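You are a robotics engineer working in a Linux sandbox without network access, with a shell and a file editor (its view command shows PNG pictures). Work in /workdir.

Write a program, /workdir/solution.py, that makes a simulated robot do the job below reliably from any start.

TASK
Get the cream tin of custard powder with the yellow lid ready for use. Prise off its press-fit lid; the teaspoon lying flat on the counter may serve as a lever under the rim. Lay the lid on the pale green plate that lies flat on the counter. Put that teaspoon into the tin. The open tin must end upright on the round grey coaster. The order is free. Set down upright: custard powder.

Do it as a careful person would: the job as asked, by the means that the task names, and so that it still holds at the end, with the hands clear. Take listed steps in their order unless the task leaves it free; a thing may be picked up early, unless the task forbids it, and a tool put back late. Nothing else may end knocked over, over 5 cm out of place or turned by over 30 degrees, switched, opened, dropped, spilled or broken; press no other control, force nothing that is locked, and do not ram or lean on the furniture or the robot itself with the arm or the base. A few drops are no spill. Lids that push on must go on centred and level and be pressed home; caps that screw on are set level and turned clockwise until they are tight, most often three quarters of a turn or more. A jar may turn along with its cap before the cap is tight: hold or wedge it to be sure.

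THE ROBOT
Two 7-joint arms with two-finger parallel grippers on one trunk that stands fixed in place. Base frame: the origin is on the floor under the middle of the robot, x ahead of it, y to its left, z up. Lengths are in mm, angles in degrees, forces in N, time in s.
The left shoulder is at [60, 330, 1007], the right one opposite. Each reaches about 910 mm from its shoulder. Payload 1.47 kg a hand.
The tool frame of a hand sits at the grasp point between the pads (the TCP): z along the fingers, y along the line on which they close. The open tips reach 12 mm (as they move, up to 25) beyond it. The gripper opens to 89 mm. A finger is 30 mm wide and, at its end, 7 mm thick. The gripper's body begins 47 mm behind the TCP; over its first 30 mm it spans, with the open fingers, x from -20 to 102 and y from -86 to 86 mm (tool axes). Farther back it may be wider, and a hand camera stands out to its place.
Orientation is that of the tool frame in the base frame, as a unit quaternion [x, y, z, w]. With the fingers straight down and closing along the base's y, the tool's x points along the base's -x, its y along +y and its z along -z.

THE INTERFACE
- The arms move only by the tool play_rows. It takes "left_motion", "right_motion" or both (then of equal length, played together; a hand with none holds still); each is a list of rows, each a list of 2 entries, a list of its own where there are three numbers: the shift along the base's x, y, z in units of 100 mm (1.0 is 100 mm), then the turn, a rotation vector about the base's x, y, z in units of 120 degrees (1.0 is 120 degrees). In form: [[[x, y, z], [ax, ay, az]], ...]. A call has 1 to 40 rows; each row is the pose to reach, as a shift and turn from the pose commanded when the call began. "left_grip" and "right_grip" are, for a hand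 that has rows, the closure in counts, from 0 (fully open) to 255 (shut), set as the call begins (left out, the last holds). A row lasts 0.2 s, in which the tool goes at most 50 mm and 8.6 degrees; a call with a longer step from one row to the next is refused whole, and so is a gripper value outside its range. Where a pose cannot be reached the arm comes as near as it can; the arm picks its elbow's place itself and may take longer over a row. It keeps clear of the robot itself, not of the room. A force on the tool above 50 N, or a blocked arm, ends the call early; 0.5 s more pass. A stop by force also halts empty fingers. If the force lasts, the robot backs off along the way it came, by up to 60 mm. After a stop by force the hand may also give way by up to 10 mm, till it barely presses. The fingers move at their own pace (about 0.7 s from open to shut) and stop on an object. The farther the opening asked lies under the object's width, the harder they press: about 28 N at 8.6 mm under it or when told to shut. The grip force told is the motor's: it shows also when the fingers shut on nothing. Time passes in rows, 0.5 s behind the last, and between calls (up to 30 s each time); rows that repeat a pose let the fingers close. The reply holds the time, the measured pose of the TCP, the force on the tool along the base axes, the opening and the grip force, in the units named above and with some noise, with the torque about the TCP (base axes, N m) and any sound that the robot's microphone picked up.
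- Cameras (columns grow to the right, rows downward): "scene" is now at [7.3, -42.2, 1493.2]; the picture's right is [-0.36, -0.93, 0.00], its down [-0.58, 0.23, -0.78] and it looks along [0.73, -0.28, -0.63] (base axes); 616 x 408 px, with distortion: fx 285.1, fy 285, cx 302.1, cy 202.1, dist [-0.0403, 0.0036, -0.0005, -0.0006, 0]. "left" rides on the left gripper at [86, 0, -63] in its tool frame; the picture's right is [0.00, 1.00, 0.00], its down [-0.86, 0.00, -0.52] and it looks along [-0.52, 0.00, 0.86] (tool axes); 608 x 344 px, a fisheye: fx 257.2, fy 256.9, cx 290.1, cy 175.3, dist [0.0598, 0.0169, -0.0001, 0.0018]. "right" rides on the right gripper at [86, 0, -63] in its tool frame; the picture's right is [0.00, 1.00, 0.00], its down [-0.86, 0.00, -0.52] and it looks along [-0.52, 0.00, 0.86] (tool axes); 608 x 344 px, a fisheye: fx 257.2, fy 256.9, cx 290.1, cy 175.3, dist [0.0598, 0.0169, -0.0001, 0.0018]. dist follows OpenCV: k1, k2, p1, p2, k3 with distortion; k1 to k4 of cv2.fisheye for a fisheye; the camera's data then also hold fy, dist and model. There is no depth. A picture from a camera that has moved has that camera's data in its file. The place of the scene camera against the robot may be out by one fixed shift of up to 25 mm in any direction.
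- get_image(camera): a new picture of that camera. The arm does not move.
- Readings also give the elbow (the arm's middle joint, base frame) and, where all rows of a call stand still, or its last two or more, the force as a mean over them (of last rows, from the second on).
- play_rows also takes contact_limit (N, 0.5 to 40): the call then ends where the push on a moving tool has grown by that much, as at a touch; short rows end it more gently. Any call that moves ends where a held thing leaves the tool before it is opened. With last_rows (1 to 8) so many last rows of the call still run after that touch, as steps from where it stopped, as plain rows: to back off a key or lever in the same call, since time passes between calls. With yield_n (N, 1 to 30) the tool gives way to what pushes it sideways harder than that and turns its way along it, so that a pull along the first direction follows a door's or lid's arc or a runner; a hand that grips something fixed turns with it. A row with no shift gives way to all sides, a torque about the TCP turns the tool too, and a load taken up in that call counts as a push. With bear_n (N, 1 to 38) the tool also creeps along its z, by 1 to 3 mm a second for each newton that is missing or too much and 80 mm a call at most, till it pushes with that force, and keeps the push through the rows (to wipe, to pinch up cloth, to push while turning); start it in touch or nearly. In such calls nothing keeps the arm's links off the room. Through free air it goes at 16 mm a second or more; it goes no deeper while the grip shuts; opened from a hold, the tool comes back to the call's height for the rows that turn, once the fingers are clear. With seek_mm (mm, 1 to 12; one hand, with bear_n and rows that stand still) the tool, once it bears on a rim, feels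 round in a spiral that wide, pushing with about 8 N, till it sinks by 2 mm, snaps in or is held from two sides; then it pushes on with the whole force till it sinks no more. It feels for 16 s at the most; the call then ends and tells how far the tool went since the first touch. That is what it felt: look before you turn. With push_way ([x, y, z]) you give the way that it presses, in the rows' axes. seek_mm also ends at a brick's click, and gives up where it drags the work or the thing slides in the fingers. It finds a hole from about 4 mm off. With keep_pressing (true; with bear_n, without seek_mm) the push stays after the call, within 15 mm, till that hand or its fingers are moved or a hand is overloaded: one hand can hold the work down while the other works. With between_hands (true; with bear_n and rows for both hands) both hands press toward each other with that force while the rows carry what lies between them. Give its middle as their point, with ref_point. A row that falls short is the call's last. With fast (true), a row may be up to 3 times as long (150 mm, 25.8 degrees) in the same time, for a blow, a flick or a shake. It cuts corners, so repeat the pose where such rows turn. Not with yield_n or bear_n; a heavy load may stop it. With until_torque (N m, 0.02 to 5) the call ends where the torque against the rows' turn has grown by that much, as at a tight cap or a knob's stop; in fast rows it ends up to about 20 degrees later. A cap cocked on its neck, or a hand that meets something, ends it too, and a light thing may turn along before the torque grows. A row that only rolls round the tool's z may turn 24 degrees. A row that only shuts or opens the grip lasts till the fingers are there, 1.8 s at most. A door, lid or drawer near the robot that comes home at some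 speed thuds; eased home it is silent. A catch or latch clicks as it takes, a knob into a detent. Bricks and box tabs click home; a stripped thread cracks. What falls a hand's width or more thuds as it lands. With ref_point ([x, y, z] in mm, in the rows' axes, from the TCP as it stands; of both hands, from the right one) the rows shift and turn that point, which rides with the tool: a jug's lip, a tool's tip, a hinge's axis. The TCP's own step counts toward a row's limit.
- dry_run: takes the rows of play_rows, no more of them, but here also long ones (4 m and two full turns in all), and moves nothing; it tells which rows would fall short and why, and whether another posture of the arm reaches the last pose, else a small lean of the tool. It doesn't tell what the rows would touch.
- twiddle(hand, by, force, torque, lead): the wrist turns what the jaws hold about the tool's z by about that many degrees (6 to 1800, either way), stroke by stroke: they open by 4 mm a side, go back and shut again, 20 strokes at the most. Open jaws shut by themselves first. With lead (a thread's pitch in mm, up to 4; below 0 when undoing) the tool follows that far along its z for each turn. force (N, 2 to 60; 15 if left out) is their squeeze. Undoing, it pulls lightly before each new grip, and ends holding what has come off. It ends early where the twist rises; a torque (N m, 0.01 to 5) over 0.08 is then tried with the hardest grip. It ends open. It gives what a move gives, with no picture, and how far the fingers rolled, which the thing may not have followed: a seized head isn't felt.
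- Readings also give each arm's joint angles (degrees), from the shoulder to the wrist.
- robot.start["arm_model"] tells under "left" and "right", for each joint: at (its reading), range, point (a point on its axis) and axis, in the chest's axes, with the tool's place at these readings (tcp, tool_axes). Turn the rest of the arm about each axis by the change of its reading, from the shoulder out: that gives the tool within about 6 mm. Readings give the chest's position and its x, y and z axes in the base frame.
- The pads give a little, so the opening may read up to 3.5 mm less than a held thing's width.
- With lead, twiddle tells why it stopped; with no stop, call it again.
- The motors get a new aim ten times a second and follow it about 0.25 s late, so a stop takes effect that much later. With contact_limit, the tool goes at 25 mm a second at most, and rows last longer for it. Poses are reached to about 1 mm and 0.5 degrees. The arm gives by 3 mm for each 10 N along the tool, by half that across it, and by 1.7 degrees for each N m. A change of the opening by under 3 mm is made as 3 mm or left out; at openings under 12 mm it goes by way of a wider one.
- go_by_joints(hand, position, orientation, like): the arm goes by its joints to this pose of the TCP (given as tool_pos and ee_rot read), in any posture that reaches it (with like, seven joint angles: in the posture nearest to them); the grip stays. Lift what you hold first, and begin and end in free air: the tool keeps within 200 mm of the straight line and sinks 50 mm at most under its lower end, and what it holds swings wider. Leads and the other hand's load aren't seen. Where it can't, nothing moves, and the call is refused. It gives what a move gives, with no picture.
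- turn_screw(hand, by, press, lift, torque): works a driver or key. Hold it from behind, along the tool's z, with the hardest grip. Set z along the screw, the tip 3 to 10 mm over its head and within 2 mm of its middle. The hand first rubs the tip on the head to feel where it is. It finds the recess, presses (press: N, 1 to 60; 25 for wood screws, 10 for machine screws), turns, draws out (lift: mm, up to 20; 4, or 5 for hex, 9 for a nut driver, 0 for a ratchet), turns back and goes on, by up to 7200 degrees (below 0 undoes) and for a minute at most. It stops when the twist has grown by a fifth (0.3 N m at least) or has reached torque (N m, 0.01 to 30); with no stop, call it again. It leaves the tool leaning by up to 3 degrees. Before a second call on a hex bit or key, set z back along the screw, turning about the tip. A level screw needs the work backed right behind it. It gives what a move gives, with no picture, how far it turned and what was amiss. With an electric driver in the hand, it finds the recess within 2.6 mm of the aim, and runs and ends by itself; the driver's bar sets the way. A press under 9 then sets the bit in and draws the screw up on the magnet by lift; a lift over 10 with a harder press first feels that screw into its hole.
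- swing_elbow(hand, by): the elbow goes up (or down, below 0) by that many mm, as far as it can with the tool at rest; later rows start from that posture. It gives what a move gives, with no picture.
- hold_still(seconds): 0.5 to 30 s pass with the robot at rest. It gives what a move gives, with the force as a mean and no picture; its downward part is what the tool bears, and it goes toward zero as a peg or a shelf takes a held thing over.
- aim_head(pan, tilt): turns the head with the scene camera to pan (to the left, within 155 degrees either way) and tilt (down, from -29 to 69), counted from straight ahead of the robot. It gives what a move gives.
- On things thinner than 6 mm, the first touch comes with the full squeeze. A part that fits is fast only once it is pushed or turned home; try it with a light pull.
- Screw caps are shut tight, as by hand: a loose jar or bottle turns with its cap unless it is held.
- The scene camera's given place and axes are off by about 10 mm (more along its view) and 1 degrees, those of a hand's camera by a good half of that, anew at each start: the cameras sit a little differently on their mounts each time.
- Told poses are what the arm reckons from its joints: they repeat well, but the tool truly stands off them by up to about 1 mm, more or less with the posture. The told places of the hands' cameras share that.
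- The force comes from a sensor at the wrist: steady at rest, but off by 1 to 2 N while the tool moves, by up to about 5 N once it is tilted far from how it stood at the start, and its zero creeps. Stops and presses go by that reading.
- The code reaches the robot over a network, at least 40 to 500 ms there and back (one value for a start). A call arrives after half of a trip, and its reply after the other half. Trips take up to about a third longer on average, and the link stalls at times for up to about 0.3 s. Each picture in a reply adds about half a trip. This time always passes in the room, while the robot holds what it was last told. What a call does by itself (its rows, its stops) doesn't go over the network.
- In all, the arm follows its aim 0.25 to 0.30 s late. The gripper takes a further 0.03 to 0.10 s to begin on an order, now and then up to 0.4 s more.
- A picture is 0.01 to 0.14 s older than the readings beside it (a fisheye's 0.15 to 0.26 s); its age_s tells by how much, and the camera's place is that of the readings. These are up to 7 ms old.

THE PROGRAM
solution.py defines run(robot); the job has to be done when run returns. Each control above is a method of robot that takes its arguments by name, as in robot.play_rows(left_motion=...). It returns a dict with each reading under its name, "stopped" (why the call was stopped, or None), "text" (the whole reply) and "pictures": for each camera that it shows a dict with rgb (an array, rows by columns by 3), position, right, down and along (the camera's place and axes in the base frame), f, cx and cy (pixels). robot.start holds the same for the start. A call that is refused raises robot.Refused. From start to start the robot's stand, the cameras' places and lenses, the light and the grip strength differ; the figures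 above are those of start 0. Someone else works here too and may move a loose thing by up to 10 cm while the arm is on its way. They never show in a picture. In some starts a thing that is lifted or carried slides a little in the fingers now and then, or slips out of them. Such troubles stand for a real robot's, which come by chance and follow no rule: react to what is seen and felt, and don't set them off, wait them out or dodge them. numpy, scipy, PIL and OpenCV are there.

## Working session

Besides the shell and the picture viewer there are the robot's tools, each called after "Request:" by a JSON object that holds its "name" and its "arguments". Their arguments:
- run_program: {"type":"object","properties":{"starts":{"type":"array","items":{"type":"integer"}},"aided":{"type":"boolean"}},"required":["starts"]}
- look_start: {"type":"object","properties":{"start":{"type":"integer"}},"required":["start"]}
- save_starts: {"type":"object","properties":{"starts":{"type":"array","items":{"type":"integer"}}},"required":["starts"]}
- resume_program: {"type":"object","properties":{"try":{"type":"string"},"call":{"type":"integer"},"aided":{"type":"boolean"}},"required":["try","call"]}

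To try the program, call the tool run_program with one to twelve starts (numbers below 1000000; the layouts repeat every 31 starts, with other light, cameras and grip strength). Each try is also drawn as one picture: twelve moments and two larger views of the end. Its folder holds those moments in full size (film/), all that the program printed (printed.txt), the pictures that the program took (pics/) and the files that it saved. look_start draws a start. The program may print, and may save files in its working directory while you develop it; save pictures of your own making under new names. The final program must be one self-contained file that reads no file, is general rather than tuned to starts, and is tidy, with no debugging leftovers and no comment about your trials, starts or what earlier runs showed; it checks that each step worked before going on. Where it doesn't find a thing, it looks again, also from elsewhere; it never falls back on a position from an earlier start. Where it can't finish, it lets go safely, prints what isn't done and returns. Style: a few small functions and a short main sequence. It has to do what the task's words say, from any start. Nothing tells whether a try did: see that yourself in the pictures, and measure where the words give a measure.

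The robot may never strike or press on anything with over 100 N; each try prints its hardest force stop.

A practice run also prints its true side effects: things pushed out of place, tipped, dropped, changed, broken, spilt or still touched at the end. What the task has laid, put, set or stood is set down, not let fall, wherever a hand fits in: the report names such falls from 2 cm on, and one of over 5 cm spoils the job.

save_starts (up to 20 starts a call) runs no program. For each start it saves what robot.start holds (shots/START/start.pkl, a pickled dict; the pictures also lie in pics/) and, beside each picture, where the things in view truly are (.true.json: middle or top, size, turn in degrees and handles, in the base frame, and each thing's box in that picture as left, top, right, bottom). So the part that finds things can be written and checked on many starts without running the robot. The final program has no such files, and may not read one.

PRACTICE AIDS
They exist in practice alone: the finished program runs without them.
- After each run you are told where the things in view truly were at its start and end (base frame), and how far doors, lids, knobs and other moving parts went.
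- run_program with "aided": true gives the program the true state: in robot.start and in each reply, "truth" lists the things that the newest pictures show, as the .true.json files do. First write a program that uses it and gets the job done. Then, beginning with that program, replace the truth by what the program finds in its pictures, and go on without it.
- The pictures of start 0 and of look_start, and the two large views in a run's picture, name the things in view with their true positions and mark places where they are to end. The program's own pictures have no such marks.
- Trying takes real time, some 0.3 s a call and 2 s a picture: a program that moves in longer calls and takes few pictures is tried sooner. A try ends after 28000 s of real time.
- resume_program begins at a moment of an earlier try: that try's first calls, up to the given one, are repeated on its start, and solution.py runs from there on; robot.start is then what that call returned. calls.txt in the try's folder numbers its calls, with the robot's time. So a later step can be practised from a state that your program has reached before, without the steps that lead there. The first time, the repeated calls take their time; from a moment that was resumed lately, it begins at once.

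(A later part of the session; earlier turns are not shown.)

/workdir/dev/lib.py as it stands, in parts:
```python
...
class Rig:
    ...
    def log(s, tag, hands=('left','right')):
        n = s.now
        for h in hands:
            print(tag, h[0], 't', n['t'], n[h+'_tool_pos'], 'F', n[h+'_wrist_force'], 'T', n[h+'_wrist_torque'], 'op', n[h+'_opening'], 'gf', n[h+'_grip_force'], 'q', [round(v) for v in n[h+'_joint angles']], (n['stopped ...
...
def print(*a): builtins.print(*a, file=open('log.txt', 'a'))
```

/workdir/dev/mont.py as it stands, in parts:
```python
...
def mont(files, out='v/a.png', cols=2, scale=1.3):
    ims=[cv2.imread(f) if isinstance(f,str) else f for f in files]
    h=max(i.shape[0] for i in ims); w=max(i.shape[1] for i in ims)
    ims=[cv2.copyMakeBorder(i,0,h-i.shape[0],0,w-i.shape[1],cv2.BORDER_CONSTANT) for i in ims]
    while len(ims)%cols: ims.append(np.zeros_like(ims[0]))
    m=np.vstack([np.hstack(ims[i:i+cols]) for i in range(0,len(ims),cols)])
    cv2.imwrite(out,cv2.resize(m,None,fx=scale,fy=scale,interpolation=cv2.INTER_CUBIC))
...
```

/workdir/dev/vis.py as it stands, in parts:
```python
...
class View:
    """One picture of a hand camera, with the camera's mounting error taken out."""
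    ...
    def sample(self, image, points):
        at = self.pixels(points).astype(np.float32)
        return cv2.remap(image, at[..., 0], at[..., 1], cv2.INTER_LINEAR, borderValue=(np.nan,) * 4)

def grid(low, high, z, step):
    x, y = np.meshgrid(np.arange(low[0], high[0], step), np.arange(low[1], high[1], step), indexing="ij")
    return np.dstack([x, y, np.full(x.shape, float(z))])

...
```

```bash
cd /workdir; cat > dev/t2.py <<'EOF'
import sys, pickle, glob, time; sys.path.insert(0,'dev')
from vis import *; from mont import mont
out=[]
for d,n in (('010_start3','cr0'),('010_start4','cr0'),('010_start8','cl0'),('010_start9','cl3')):
    h='left' if n[1]=='l' else 'right'
    p=pickle.load(open(f'runs/{d}/p_{n}.pkl','rb'))['pictures'][h]; v=View(p)
    G=grid((280,-500 if h=='right' else -300),(680,100 if h=='right' else 300),918,1.3)
    rgb=cv2.GaussianBlur(p['rgb'].astype(np.float32),(0,0),0.8)
    o=v.sample(rgb,G)[::-1,::-1]; L=np.log(o+12)
    a=L[...,0]-L[...,1]; b=L[...,1]-L[...,2]
    print(np.nanmedian(a),np.nanmedian(b))
    g=lambda x,lo,hi: cv2.applyColorMap(np.clip(np.nan_to_num((x-lo)/(hi-lo))*255,0,255).astype(np.uint8),cv2.COLORMAP_TURBO)
    out+=[np.nan_to_num(o)[...,::-1].astype(np.uint8),g(a,-.1,.3),g(b,-.1,.9)]
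mont(out,'v/a.png',3,1)
EOF
python3 dev/t2.py
```

```text
0.1401267 0.2871492
0.10684013 0.2247734
0.14000273 0.26507497
0.11644077 0.22551036
```

View /workdir/v/a.png

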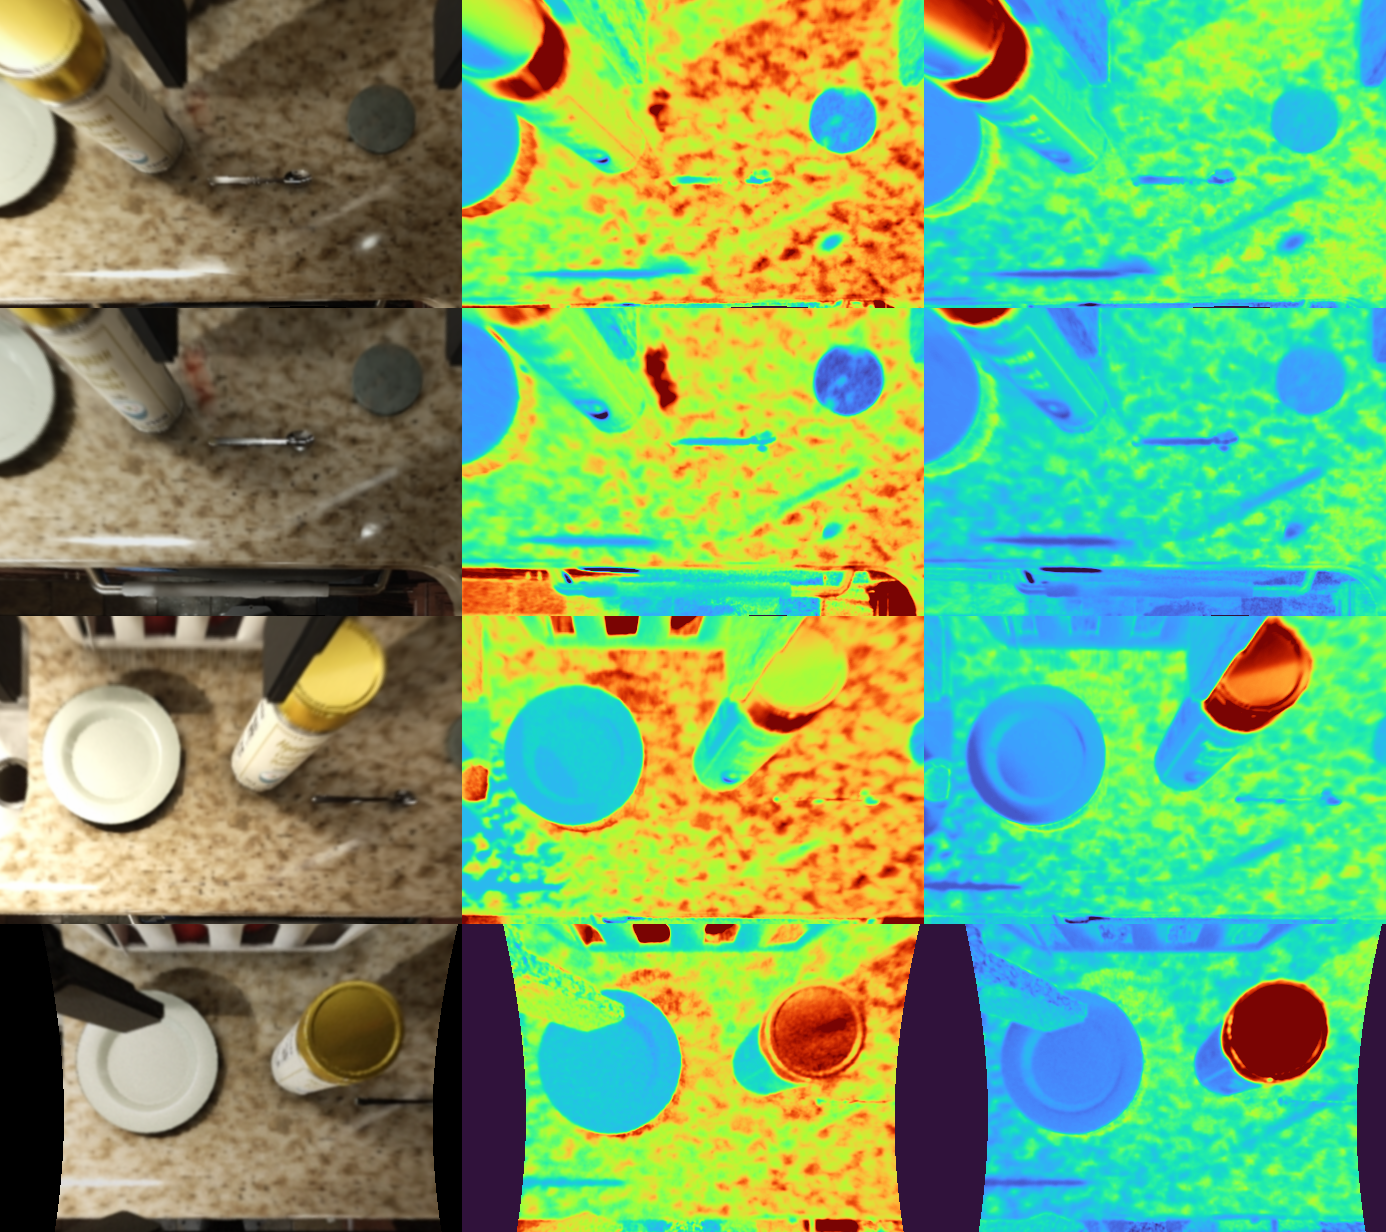

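```bash
cd /workdir; cat > dev/e8.py <<'EOF'
import pickle, builtins
import numpy as np
from scipy.spatial.transform import Rotation
def print(*a): builtins.print(*a, file=open('log.txt', 'a'))
UP = np.array([0, 0, 1.])
LOWEST_YAW = {'left': 140, 'right': -165}
def heading(yaw): return np.array([np.cos(np.radians(yaw)), np.sin(np.radians(yaw)), 0.])
def attitude(yaw, tilt): return Rotation.from_euler('ZYX', [yaw, -tilt, 180], degrees=True)
class Trouble(Exception): pass
class Rig:
    def __init__(s, robot): s.robot, s.now, s.K, s.n = robot, robot.start, {}, 0; s.held = set()
    def pose(s, hand):
        turn = Rotation.from_quat(s.now[hand + '_ee_rot']); _, y, z = turn.as_matrix().T
        yaw = (np.degrees(np.arctan2(y[0], -y[1])) - LOWEST_YAW[hand]) % 360 + LOWEST_YAW[hand]
        return np.array(s.now[hand + '_tool_pos']), yaw, np.degrees(np.arctan2(z @ heading(yaw), -z[2]))
    def go(s, hand, place=None, yaw=None, tilt=None, step=40, grip=None, hold=1, **options):
        p, y, t = s.pose(hand)
        start = np.r_[p, y, t]; goal = np.r_[p if place is None else place, y if yaw is None else yaw, t if tilt is None else tilt]
        d = goal - start
        n = int(max(np.linalg.norm(d[:3]) / step, np.hypot(*d[3:]) / 7.5)) + 1
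        path = [start + d * k / n for k in range(1, n + 1)] + [goal] * hold
        if grip is not None: options[hand + '_grip'] = grip
        for i in range(0, len(path), 22):
            p = np.array(s.now[hand + '_tool_pos']); back = Rotation.from_quat(s.now[hand + '_ee_rot']).inv()
            rows = [[list((q[:3] - p) / 100), list((attitude(*q[3:]) * back).as_rotvec(degrees=True) / 120)] for q in path[i:i + 22]]
            s.now = s.robot.play_rows(**{hand + '_motion': rows}, **options)
            if s.now['stopped']: return s.now['stopped']
        if np.linalg.norm(s.pose(hand)[0] - goal[:3]) > 6: print('SHORT', hand, goal.round(), s.pose(hand), s.now[hand + '_joint angles'])
    def log(s, tag, h):
        n = s.now; print(tag, h[0], n['t'], n[h+'_tool_pos'], 'F', n[h+'_wrist_force'], 'op', n[h+'_opening'], 'gf', n[h+'_grip_force'], 'q', [round(v) for v in n[h+'_joint angles']], (n['stopped'] or '')[29:60], n.get('heard', ''))
    def see(s, cam, tag):
        r = s.robot.get_image(camera=cam); s.n += 1
        pickle.dump({**s.now, **r}, open(f'p_{tag}.pkl', 'wb'))
        for k, n in dict(tin='custard powder tin', lid='lid', plate='side plate', co='slate coaster', sp='teaspoon').items():
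            for t in r['truth']:
                if t['name'] == n:
                    c = np.array(t['centre'])
                    if k in s.K and np.linalg.norm(c[:2] - s.K[k][:2]) > 8 and k not in s.held: print('MOVED', k, s.K[k], c, t['yaw'], tag)
                    s.K[k] = c; s.K[k + '_t'] = t
        for k in s.held:
            t = s.K[k + '_t']; h = 'left' if k == 'lid' else 'right'
            print('  in hand', tag, k, (Rotation.from_quat(s.now[h + '_ee_rot']).inv().apply(s.K[k] - s.now[h + '_tool_pos'])).round(), t['yaw'], t['tilt'], t['foot_top_z'], s.now[h + '_opening'], s.now[h + '_wrist_force'][2])
def over(rig, hand, k, yaw, height, tag, back=55):
    for i in range(3):
        c = rig.K[k].copy()
        rig.go(hand, np.r_[c[:2], height] - back * heading(yaw), yaw, 31, hold=2); rig.see(hand, tag + ('' if i == 0 else '_%d' % i))
        if np.linalg.norm(rig.K[k] - c) < 3: break
def side_yaw(c): return np.degrees(np.arctan2(c[1] + 330, c[0] - 60)) + 40
def run(robot):
    g = Rig(robot); K = g.K
    g.go('right', [380, -380, 1160], 180, 0)
    for i, (p, y, t) in enumerate((([450,40,1150],180,0), ([430,70,1130],270,35), ([440,40,1150],360,0), ([430,-30,1130],450,35))):
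        g.go('left', p, y, t, hold=2); g.see('left', 'cl%d' % i); g.log('c', 'left')
    over(g, 'left', 'plate', 360, 1110, 'oplate')
    g.go('left', [380, 230, 1150], 270, 30)
    for i, (p, y, t) in enumerate((([450,-300,1140],180,0), ([440,-350,1120],90,35), ([440,-300,1140],0,0), ([440,-250,1120],-90,35))):
        g.go('right', p, y, t, hold=2); g.see('right', 'cr%d' % i); g.log('c', 'right')
    over(g, 'right', 'co', 0, 1100, 'oco')
    for i in range(3):
        A = side_yaw(K['tin']); over(g, 'right', 'tin', A, 1120, 'otin%d' % i); tin = K['tin'].copy()
        g.go('right', tin - 85 * heading(A) + 110 * UP, A, 90); g.log('pre', 'right')
        g.go('right', tin - 85 * heading(A) + 7 * UP, hold=2); g.see('right', 'stand%d' % i)
        if np.linalg.norm(K['tin'] - tin) < 3: break
        g.go('right', tin - 85 * heading(A) + 130 * UP)
    g.go('right', tin - 5 * heading(A) + 7 * UP, step=20); g.log('in', 'right')
    g.go('right', grip=255, hold=4); g.log('grip', 'right'); g.see('right', 't2'); tin = K['tin'].copy()
    at = np.array([tin[0], tin[1], 1045])
    g.go('left', at + [0, 40, 70], 270, 30); g.go('left', at + 30 * UP, hold=2); g.log('b', 'left'); g.see('left', 'l1')
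    g.go('left', at, 270, 30, step=10, contact_limit=5); g.log('b', 'left'); g.see('left', 'l2')
    g.go('left', grip=255, hold=4); g.log('grip', 'left'); g.held = {'lid'}
    F = []
    for i in range(12):
        n = g.now = robot.play_rows(left_motion=[[[0, 0, .025], [0, -0.4 / 120, 0]]] * 2); F.append((n['left_wrist_force'][2], n['left_wrist_torque'][1], n['left_opening']))
        if 'pop' in n['text'] or n['stopped']: break
    print('PULL', F, n['stopped'], repr(n.get('heard')))
    g.go('left', at + 35 * UP, 270, 30, step=8, hold=2); g.see('left', 'l4')
    g.go('left', at + [0, 100, 35], step=25, hold=2); g.see('left', 'l5')
    for i in range(3):
        plate = K['plate'].copy()
        g.go('left', [plate[0], plate[1], 1000], step=25, hold=2); g.see('left', 'l6')
        if np.linalg.norm(K['plate'] - plate) < 3: break
    g.go('left', [plate[0], plate[1], 960], step=20); g.go('left', [plate[0], plate[1], 930], step=3, contact_limit=3); g.log('down', 'left'); g.see('left', 'l7')
    g.go('left', grip=0, hold=3); g.held = set(); K.pop('lid')
    g.go('left', g.pose('left')[0] + 100 * UP); over(g, 'left', 'plate', 270, 1090, 'l9'); g.go('left', [380, 230, 1150])
    g.see('right', 'r4'); g.held = {'tin'}
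    p0 = g.pose('right')[0] + 22 * UP
    g.go('right', p0, A, 90, step=5, hold=3); g.see('right', 'r5')
    co = K['co'].copy(); B = side_yaw(co); p1 = np.r_[co[:2], p0[2]] - 5 * heading(B)
    for i in (1, 2, 3):
        g.go('right', p0 + (p1 - p0) * i / 3, A + (B - A) * i / 3, 90, step=20, hold=2); g.see('right', 'r6_%d' % i)
    g.go('right', p1 - 30 * UP, step=3, contact_limit=4); g.log('down', 'right')
    g.go('right', grip=0, hold=3); g.held = set(); K['tin'] = K['co']
    g.go('right', p1 - 85 * heading(B) - 10 * UP, hold=2); g.see('right', 'r8')
    g.go('right', p1 - 85 * heading(B) + 120 * UP, hold=2); g.see('right', 'r9')
    over(g, 'right', 'tin', B, 1120, 'omouth'); over(g, 'right', 'tin', 0, 1120, 'omouth2', back=130)
    for k in range(3):
        g.held = set()
        over(g, 'right', 'sp', -90, 1110, 's0_%d' % k); g.log('sp', 'right')
        for i in range(3):
            sp = K['sp'].copy(); yaw = np.clip(K['sp_t']['yaw'], -130, 185)
            gp = np.array([sp[0], sp[1], 915]) - 52 * heading(yaw)
            g.go('right', gp + 100 * UP, yaw, 31, grip=160, hold=2); g.see('right', 's1_%d' % k)
            g.go('right', gp + 45 * UP, yaw, 31, hold=2); g.see('right', 's2_%d' % k)
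            if np.linalg.norm(K['sp'] - sp) < 3: break
        g.go('right', gp + 20 * UP, step=2, contact_limit=3); g.log('touch', 'right')
        g.go('right', grip=255, hold=4); g.held = {'sp'}
        g.go('right', gp + 55 * UP, step=8, hold=2); g.see('right', 's4_%d' % k)
        if g.now['right_opening'] < 5: g.log('LOST', 'right'); g.go('right', gp + 180 * UP, grip=0); K.pop('sp'); g.held = set(); g.see('right', 'lost%d' % k); continue
        tin = K['tin']; u = heading(-100)
        g.go('right', gp + 280 * UP, -100, -44, step=20, hold=2); g.see('right', 's5_%d' % k); g.log('up', 'right')
        if g.now['right_opening'] > 5: g.go('right', np.r_[tin[:2], 1195] + 50 * u + [-45, 0, 0], step=25, hold=2); g.see('right', 's6_%d' % k); g.log('over', 'right')
        if g.now['right_opening'] < 5: g.log('LOST', 'right'); g.go('right', [440, -250, 1180], -90, 31, grip=0); K.pop('sp'); g.held = set(); g.see('right', 'lost%d' % k); continue
        top = np.r_[K['tin'][:2], 1195] + 6 * u
        g.go('right', top, step=20, hold=2); g.see('right', 's7')
        g.go('right', top - 60 * UP, step=20, hold=2); g.see('right', 's8')
        g.go('right', top - 115 * UP, step=20); g.go('right', top - 160 * UP, step=2, contact_limit=2); g.log('in', 'right'); g.see('right', 's9')
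        g.go('right', grip=190, hold=3); g.see('right', 's10'); g.held = set(); K.pop('sp')
        g.go('right', g.pose('right')[0] + 70 * UP + 50 * u, step=15); g.go('right', grip=0)
        over(g, 'right', 'tin', -90, 1130, 'send'); over(g, 'right', 'tin', 0, 1130, 'send2', back=130); print('END', K['sp_t'], K['tin'] - K['co'])
        break
EOF
cp dev/e8.py solution.py; python3 -c "
import sys; sys.path.insert(0,'dev')
from e8 import attitude; import numpy as np
print(attitude(180,0).as_quat().round(2), attitude(270,30).as_matrix().round(2))"
```

```text
[0. 1. 0. 0.] [[-0.   -1.   -0.  ]
 [-0.87  0.   -0.5 ]
 [ 0.5   0.   -0.87]]
```

Request:
{"name": "run_program", "arguments": {"starts": [0,11], "aided": true}}

```text
start 0: the program ran to its end; ended at 165 s after 112 calls; force stops 0; side effects: cocoa tin tipped; side plate was pushed out of place; picture: runs/011_start0/film.png
truly, at the start (base frame, mm): custard powder tin middle [500.0, -100.0, 978.0], turned -90.0 degrees; lid middle [500.0, -100.0, 1035.0], turned -90.0 degrees; side plate middle [500.0, 100.0, 924.0], turned -90.0 degrees; slate coaster middle [530.0, -400.0, 918.0], turned -90.0 degrees; teaspoon middle [450.0, -240.0, 918.0], turned -90.0 degrees; dessert spoon middle [648.0, 166.0, 1008.0], turned 92.0 degrees; dessert spoon middle [663.0, 166.0, 1008.0], turned 93.0 degrees; dessert spoon middle [677.0, 166.0, 1008.0], turned 93.0 degrees; small steel bowl middle [722.0, 42.0, 1039.0], turned -67.0 degrees; dessert spoon middle [691.0, 166.0, 1008.0], turned 94.0 degrees; red beaker middle [686.0, 49.0, 968.0], turned -92.0 degrees; red box lid middle [705.0, -60.0, 991.0], turned -90.0 degrees; long red box lid middle [710.0, -84.0, 1005.0], turned -90.0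 degrees
truly, at the end (base frame, mm): custard powder tin middle [501.0, 48.0, 964.0], turned -75.0 degrees; lid middle [501.0, 105.0, 969.0], turned -75.0 degrees; side plate middle [497.0, 45.0, 924.0], turned -92.0 degrees; slate coaster middle [530.0, -400.0, 918.0], turned -90.0 degrees; teaspoon middle [435.0, 66.0, 934.0], turned -92.0 degrees; dessert spoon middle [648.0, 166.0, 1008.0], turned 92.0 degrees; dessert spoon middle [663.0, 166.0, 1008.0], turned 93.0 degrees; dessert spoon middle [677.0, 166.0, 1008.0], turned 93.0 degrees; dessert spoon middle [691.0, 166.0, 1008.0], turned 94.0 degrees; red beaker middle [686.0, 49.0, 968.0], turned -92.0 degrees; small steel bowl middle [722.0, 42.0, 1039.0], turned -67.0 degrees; red box lid middle [705.0, -60.0, 991.0], turned -90.0 degrees; long red box lid middle [710.0, -84.0, 1005.0], turned -90.0 degrees; frosted food box middle [710.0, -128.0, 1005.0], turned -90.0 degrees; clean sign magnet middle [303.0, 45.0, 725.0], turned -90.0 degrees; white dish rack middle [750.0, 0.0, 978.0], turned -90.0 degrees
truly, parts that move: blender beater turns from 0 (shut) to 360 (open) degrees: 0 at the start, 0 to 0 on the way, 0 at the end

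start 11: the program ran to its end; ended at 142 s after 111 calls; force stops 0; side effects: cocoa tin tipped; side plate was pushed out of place; picture: runs/011_start11/film.png
truly, at the start (base frame, mm): custard powder tin middle [500.0, -50.0, 978.0], turned -90.0 degrees; lid middle [500.0, -50.0, 1035.0], turned -90.0 degrees; side plate middle [500.0, 150.0, 924.0], turned -90.0 degrees; slate coaster middle [530.0, -350.0, 918.0], turned -90.0 degrees; teaspoon middle [450.0, -190.0, 918.0], turned -90.0 degrees; dishwasher start button middle [302.0, -270.0, 853.0], slid to -0.0 (shut 0.0, open 3.0); dessert spoon middle [648.0, 216.0, 1008.0], turned 92.0 degrees; blender lid middle [760.0, -255.0, 1159.0], turned -98.0 degrees; dessert spoon middle [663.0, 216.0, 1008.0], turned 93.0 degrees; dessert spoon middle [677.0, 216.0, 1008.0], turned 93.0 degrees
truly, at the end (base frame, mm): custard powder tin middle [502.0, 97.0, 964.0], turned -113.0 degrees; lid middle [502.0, 154.0, 969.0], turned -113.0 degrees; side plate middle [502.0, 94.0, 924.0], turned -90.0 degrees; slate coaster middle [530.0, -350.0, 918.0], turned -90.0 degrees; teaspoon middle [634.0, 70.0, 918.0], turned 96.0 degrees; dessert spoon middle [648.0, 216.0, 1008.0], turned 92.0 degrees; dessert spoon middle [663.0, 216.0, 1008.0], turned 93.0 degrees; dessert spoon middle [677.0, 216.0, 1008.0], turned 93.0 degrees; dessert spoon middle [691.0, 216.0, 1008.0], turned 94.0 degrees; red beaker middle [686.0, 99.0, 968.0], turned -92.0 degrees; small steel bowl middle [722.0, 92.0, 1039.0], turned -67.0 degrees; red box lid middle [705.0, -10.0, 991.0], turned -90.0 degrees; long red box lid middle [710.0, -34.0, 1005.0], turned -90.0 degrees; frosted food box middle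 [710.0, -78.0, 1005.0], turned -90.0 degrees; clean sign magnet middle [303.0, 95.0, 725.0], turned -90.0 degrees; white dish rack middle [750.0, 50.0, 978.0], turned -90.0 degrees
truly, parts that move: dishwasher start button slides from 0 (shut) to 3 (open) mm: -0 at the start, -0 to -0 on the way, -0 at the end; blender beater turns from 0 (shut) to 360 (open) degrees: 0 at the start, 0 to 0 on the way, 0 at the end
```

```bash
cd /workdir; sed -e 's/\.0\b//g; s/: the force on the tool chang.*/ TOUCH/' runs/011_start0/log.txt | cut -c1-200; grep -E 'SHORT|MOVED|LOST|PULL|END' runs/011_start11/log.txt
```

```text
c l 4.2 [450.4, 40.3, 1149.7] F [-0.1, -0.1, 0.1] op 88.7 gf 0.2 q [32, 4, 5, 82, 0, 94, -143]  
c l 8.2 [429.8, 70.1, 1129.6] F [0.1, -0.2, 0.3] op 88.7 gf 0 q [22, -17, -2, 117, 34, 71, -79]  
c l 12.2 [439.7, 39.5, 1150.6] F [0, -0.1, 0.2] op 88.7 gf 0.1 q [11, 3, 28, 84, -1, 94, 38]  
c l 16.1 [428.6, -27.1, 1130.3] F [0, 0.2, 0.1] op 88.7 gf 0 q [55, 47, 6, 22, -32, 135, 128]  
c r 25.6 [449.9, -300.2, 1139.8] F [-0.1, -0.2, 0.4] op 88.7 gf 0.1 q [62, -24, -44, 104, -16, 94, -160]  
c r 29.7 [440.5, -349.9, 1120.2] F [0.1, -0.1, 1] op 88.7 gf 0.1 q [42, -23, -52, 110, 16, 89, -99]  
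c r 33.7 [440, -300.5, 1139.8] F [0.2, 0.2, -0.2] op 88.7 gf 0 q [12, -17, -6, 106, -2, 91, 6]  
c r 37.8 [439.5, -249.8, 1120.2] F [0.1, -0.5, -0.3] op 88.7 gf 0 q [-4, -8, 32, 103, -27, 100, 116]  
pre r 47.9 [467.4, -178.6, 1087.5] F [-0.5, 0, 1.3] op 88.7 gf 0.1 q [79, -83, -73, 156, 18, 12, -89]  
in r 50.6 [472, -167.9, 1027.1] F [-0.1, 0.2, 0.9] op 88.7 gf 0.1 q [82, -84, -82, 157, 15, 9, -96] : the arm was blocked (forearm  
grip r 53 [472.1, -167.8, 1026.9] F [0, 0.1, 1.1] op 0 gf 23.4 q [82, -84, -82, 157, 15, 9, -96]  
b l 57.4 [500.3, -99.3, 1074.9] F [0, 0.1, 0.5] op 88.7 gf 0.1 q [86, 21, -61, 91, 48, 69, -75]  
b l 59.8 [499.6, -100.6, 1045.1] F [0.3, 0, 0.3] op 88.7 gf 0 q [86, 22, -59, 94, 49, 66, -77]  
grip l 61.9 [499.6, -100.4, 1045.6] F [0.2, 0, 0.6] op 85.7 gf 27.9 q [86, 22, -59, 94, 49, 66, -77]  
PULL [(-2.1, 0.03, 85.7), (-1.9, 0.03, 85.7), (-2.1, 0.02, 85.7), (-2, 0.03, 85.7), (-2.1, 0.02, 85.7), (-2.1, 0.01, 85.7), (-2.1, 0.04, 85.7), (-2.2, 0.05, 85.7), (-2.1, 0.05, 85.7), (-2.1, 0.05, 85.
  in hand l4 lid [-6. -0.  9.] -91 0 [1060, 1079] 85.7 -2
MOVED tin [ 500. -101. 1012.] [ 5.000e+02 -1.000e+00  1.012e+03] -91 l5
  in hand l5 lid [-5.  0. 10.] -91 0 [1060, 1079] 85.7 -2.1
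SHORT left [ 500.  100. 1000.  270.   30.] (array([ 503.6,  102.8, 1008.2]), np.float64(269.964192290929), np.float64(30.33264070520543)) [90.1, -8.8, -71, 119.4, 24.7, 55.8, -84.2]
MOVED tin [ 5.000e+02 -1.000e+00  1.012e+03] [503.  75. 992.] -91 l6
  in hand l6 lid [ 10.  -0. -29.] -91 36 [1006, 1071] 86.8 12.4
down l 85.5 [498.5, 100.2, 955.1] F [0.3, -0.3, 0.3] op 83.5 gf 27.1 q [92, 0, -76, 124, 39, 53, -97]  the force on the tool changed  
MOVED tin [503.  75. 992.] [499.  42. 972.] -91 l7
MOVED plate [500. 100. 924.] [497.  45. 924.] -92 l7
  in hand l7 lid [ 19.  -0. -25.] -91 76 [942, 1030] 83.5 0.3
  in hand r5 tin [-85. -59. 209.] -122 85 [917, 1010] 0 1.1
  in hand r6_1 tin [ -84. -105.  231.] -122 85 [917, 1010] 0 0.8
  in hand r6_2 tin [ -81. -184.  249.] -122 85 [917, 1010] 0 1
  in hand r6_3 tin [ -82. -218.  250.] -122 85 [917, 1010] 0 0.6
down r 107.4 [513.7, -347.6, 1034.1] F [0.2, 0.2, 0.9] op 0 gf 22.3 q [62, -84, -83, 152, 12, 16, -94] : the arm was blocked (forearm  
MOVED tin [ 530. -400.  918.] [497.  48. 964.] -122 r8
sp r 123.3 [450, -184.7, 1109.2] F [0.3, -0.6, -0.3] op 88.7 gf 0.1 q [-17, 1, 53, 95, -26, 103, 125]  
touch r 130.3 [450, -187.3, 943.8] F [0.1, -0.4, 0.2] op 33.7 gf 0.1 q [-15, 6, 50, 118, -30, 80, 137] ) TOUCH
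  in hand s4_0 sp [31.  0. 50.] -90 1 [940, 947] 10.4 -0.8
  in hand s5_0 sp [31.  0. 50.] -102 75 [1071, 1203] 10.4 0.2
up r 137.8 [450.2, -188.7, 1195] F [0.3, 0.4, 0.2] op 10.4 gf 27.9 q [-18, -22, 11, 113, 48, 88, 91]  
  in hand s6_0 sp [32.  0. 50.] -103 75 [1071, 1203] 10.4 0.4
over r 140.8 [443.2, -0.3, 1195.3] F [0.2, 0.2, 0.4] op 10.4 gf 28.1 q [-13, -19, 32, 110, 52, 69, 108]  
  in hand s7 sp [31.  0. 50.] -103 75 [1070, 1203] 10.4 0.4
  in hand s8 sp [31. -0. 50.] -101 75 [1011, 1143] 10.4 0.7
in r 153.1 [495.9, 41.5, 1035.4] F [0.1, 0.1, 0.9] op 0 gf 22.5 q [-9, 0, 41, 118, 52, 41, 98]  
  in hand s9 sp [61. 64. 82.] -92 7 [926, 942] 0 0.9
  in hand s10 sp [61. 65. 82.] -92 7 [926, 942] 22.9 1.1
SHORT right [ 501.  103. 1130.  -90.   31.] (array([ 494.3,   67.1, 1121.6]), np.float64(-93.33137924729054), np.float64(6.896022003986719)) [38.7, 47.7, 29.4, 20.5, -28, 119.3, 140.7]
END {'name': 'teaspoon', 'centre': [435, 66, 934], 'size': [135, 24, 6], 'yaw': -92, 'tilt': 7, 'foot_top_z': [926, 942]} [-29. 448.  46.]
PULL [(-2.5, -0.01, 85.7), (-2.5, -0.02, 85.7), (-2.4, -0.03, 85.7), (-2.6, 0.01, 85.7), (-2.7, 0.03, 85.7), (-2.7, 0.0, 85.7), (-2.4, 0.01, 85.7), (-2.5, -0.01, 85.7), (-2.4, 0.02, 85.7), (-2.1, 0.02, 85.7), (-2.4, 0.01, 85.7), (-2.3, 0.02, 85.7)] None None
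MOVED tin [ 500.  -50. 1013.] [ 500.   51. 1013.] -90.0 l5
SHORT left [ 500.  150. 1000.  270.   30.] (array([ 501.7,  153.2, 1008.1]), np.float64(270.0), np.float64(30.822784895220632)) [103.5, -50.0, -75.8, 121.2, -24.5, 59.3, -52.6]
MOVED tin [ 500.   51. 1013.] [501. 119. 989.] -91.0 l6
MOVED tin [501. 119. 989.] [502.  93. 970.] -97.0 l7
MOVED plate [501. 149. 925.] [502.  94. 924.] -90.0 l7
MOVED tin [ 530. -350.  918.] [502.  97. 964.] -113.0 r8
SHORT right [ 502.  152. 1130.  -90.   31.] (array([ 497.9,  105.4, 1119.8]), np.float64(-94.13407420337633), np.float64(-0.6479335627219545)) [39.1, 43.8, 18.7, 28.4, -13.2, 108.3, 142.7]
END {'name': 'teaspoon', 'centre': [634.0, 70.0, 918.0], 'size': [135.0, 24.0, 6.0], 'yaw': 96.0, 'tilt': 0, 'foot_top_z': [915.0, 921.0]} [-28. 447.  46.]
```

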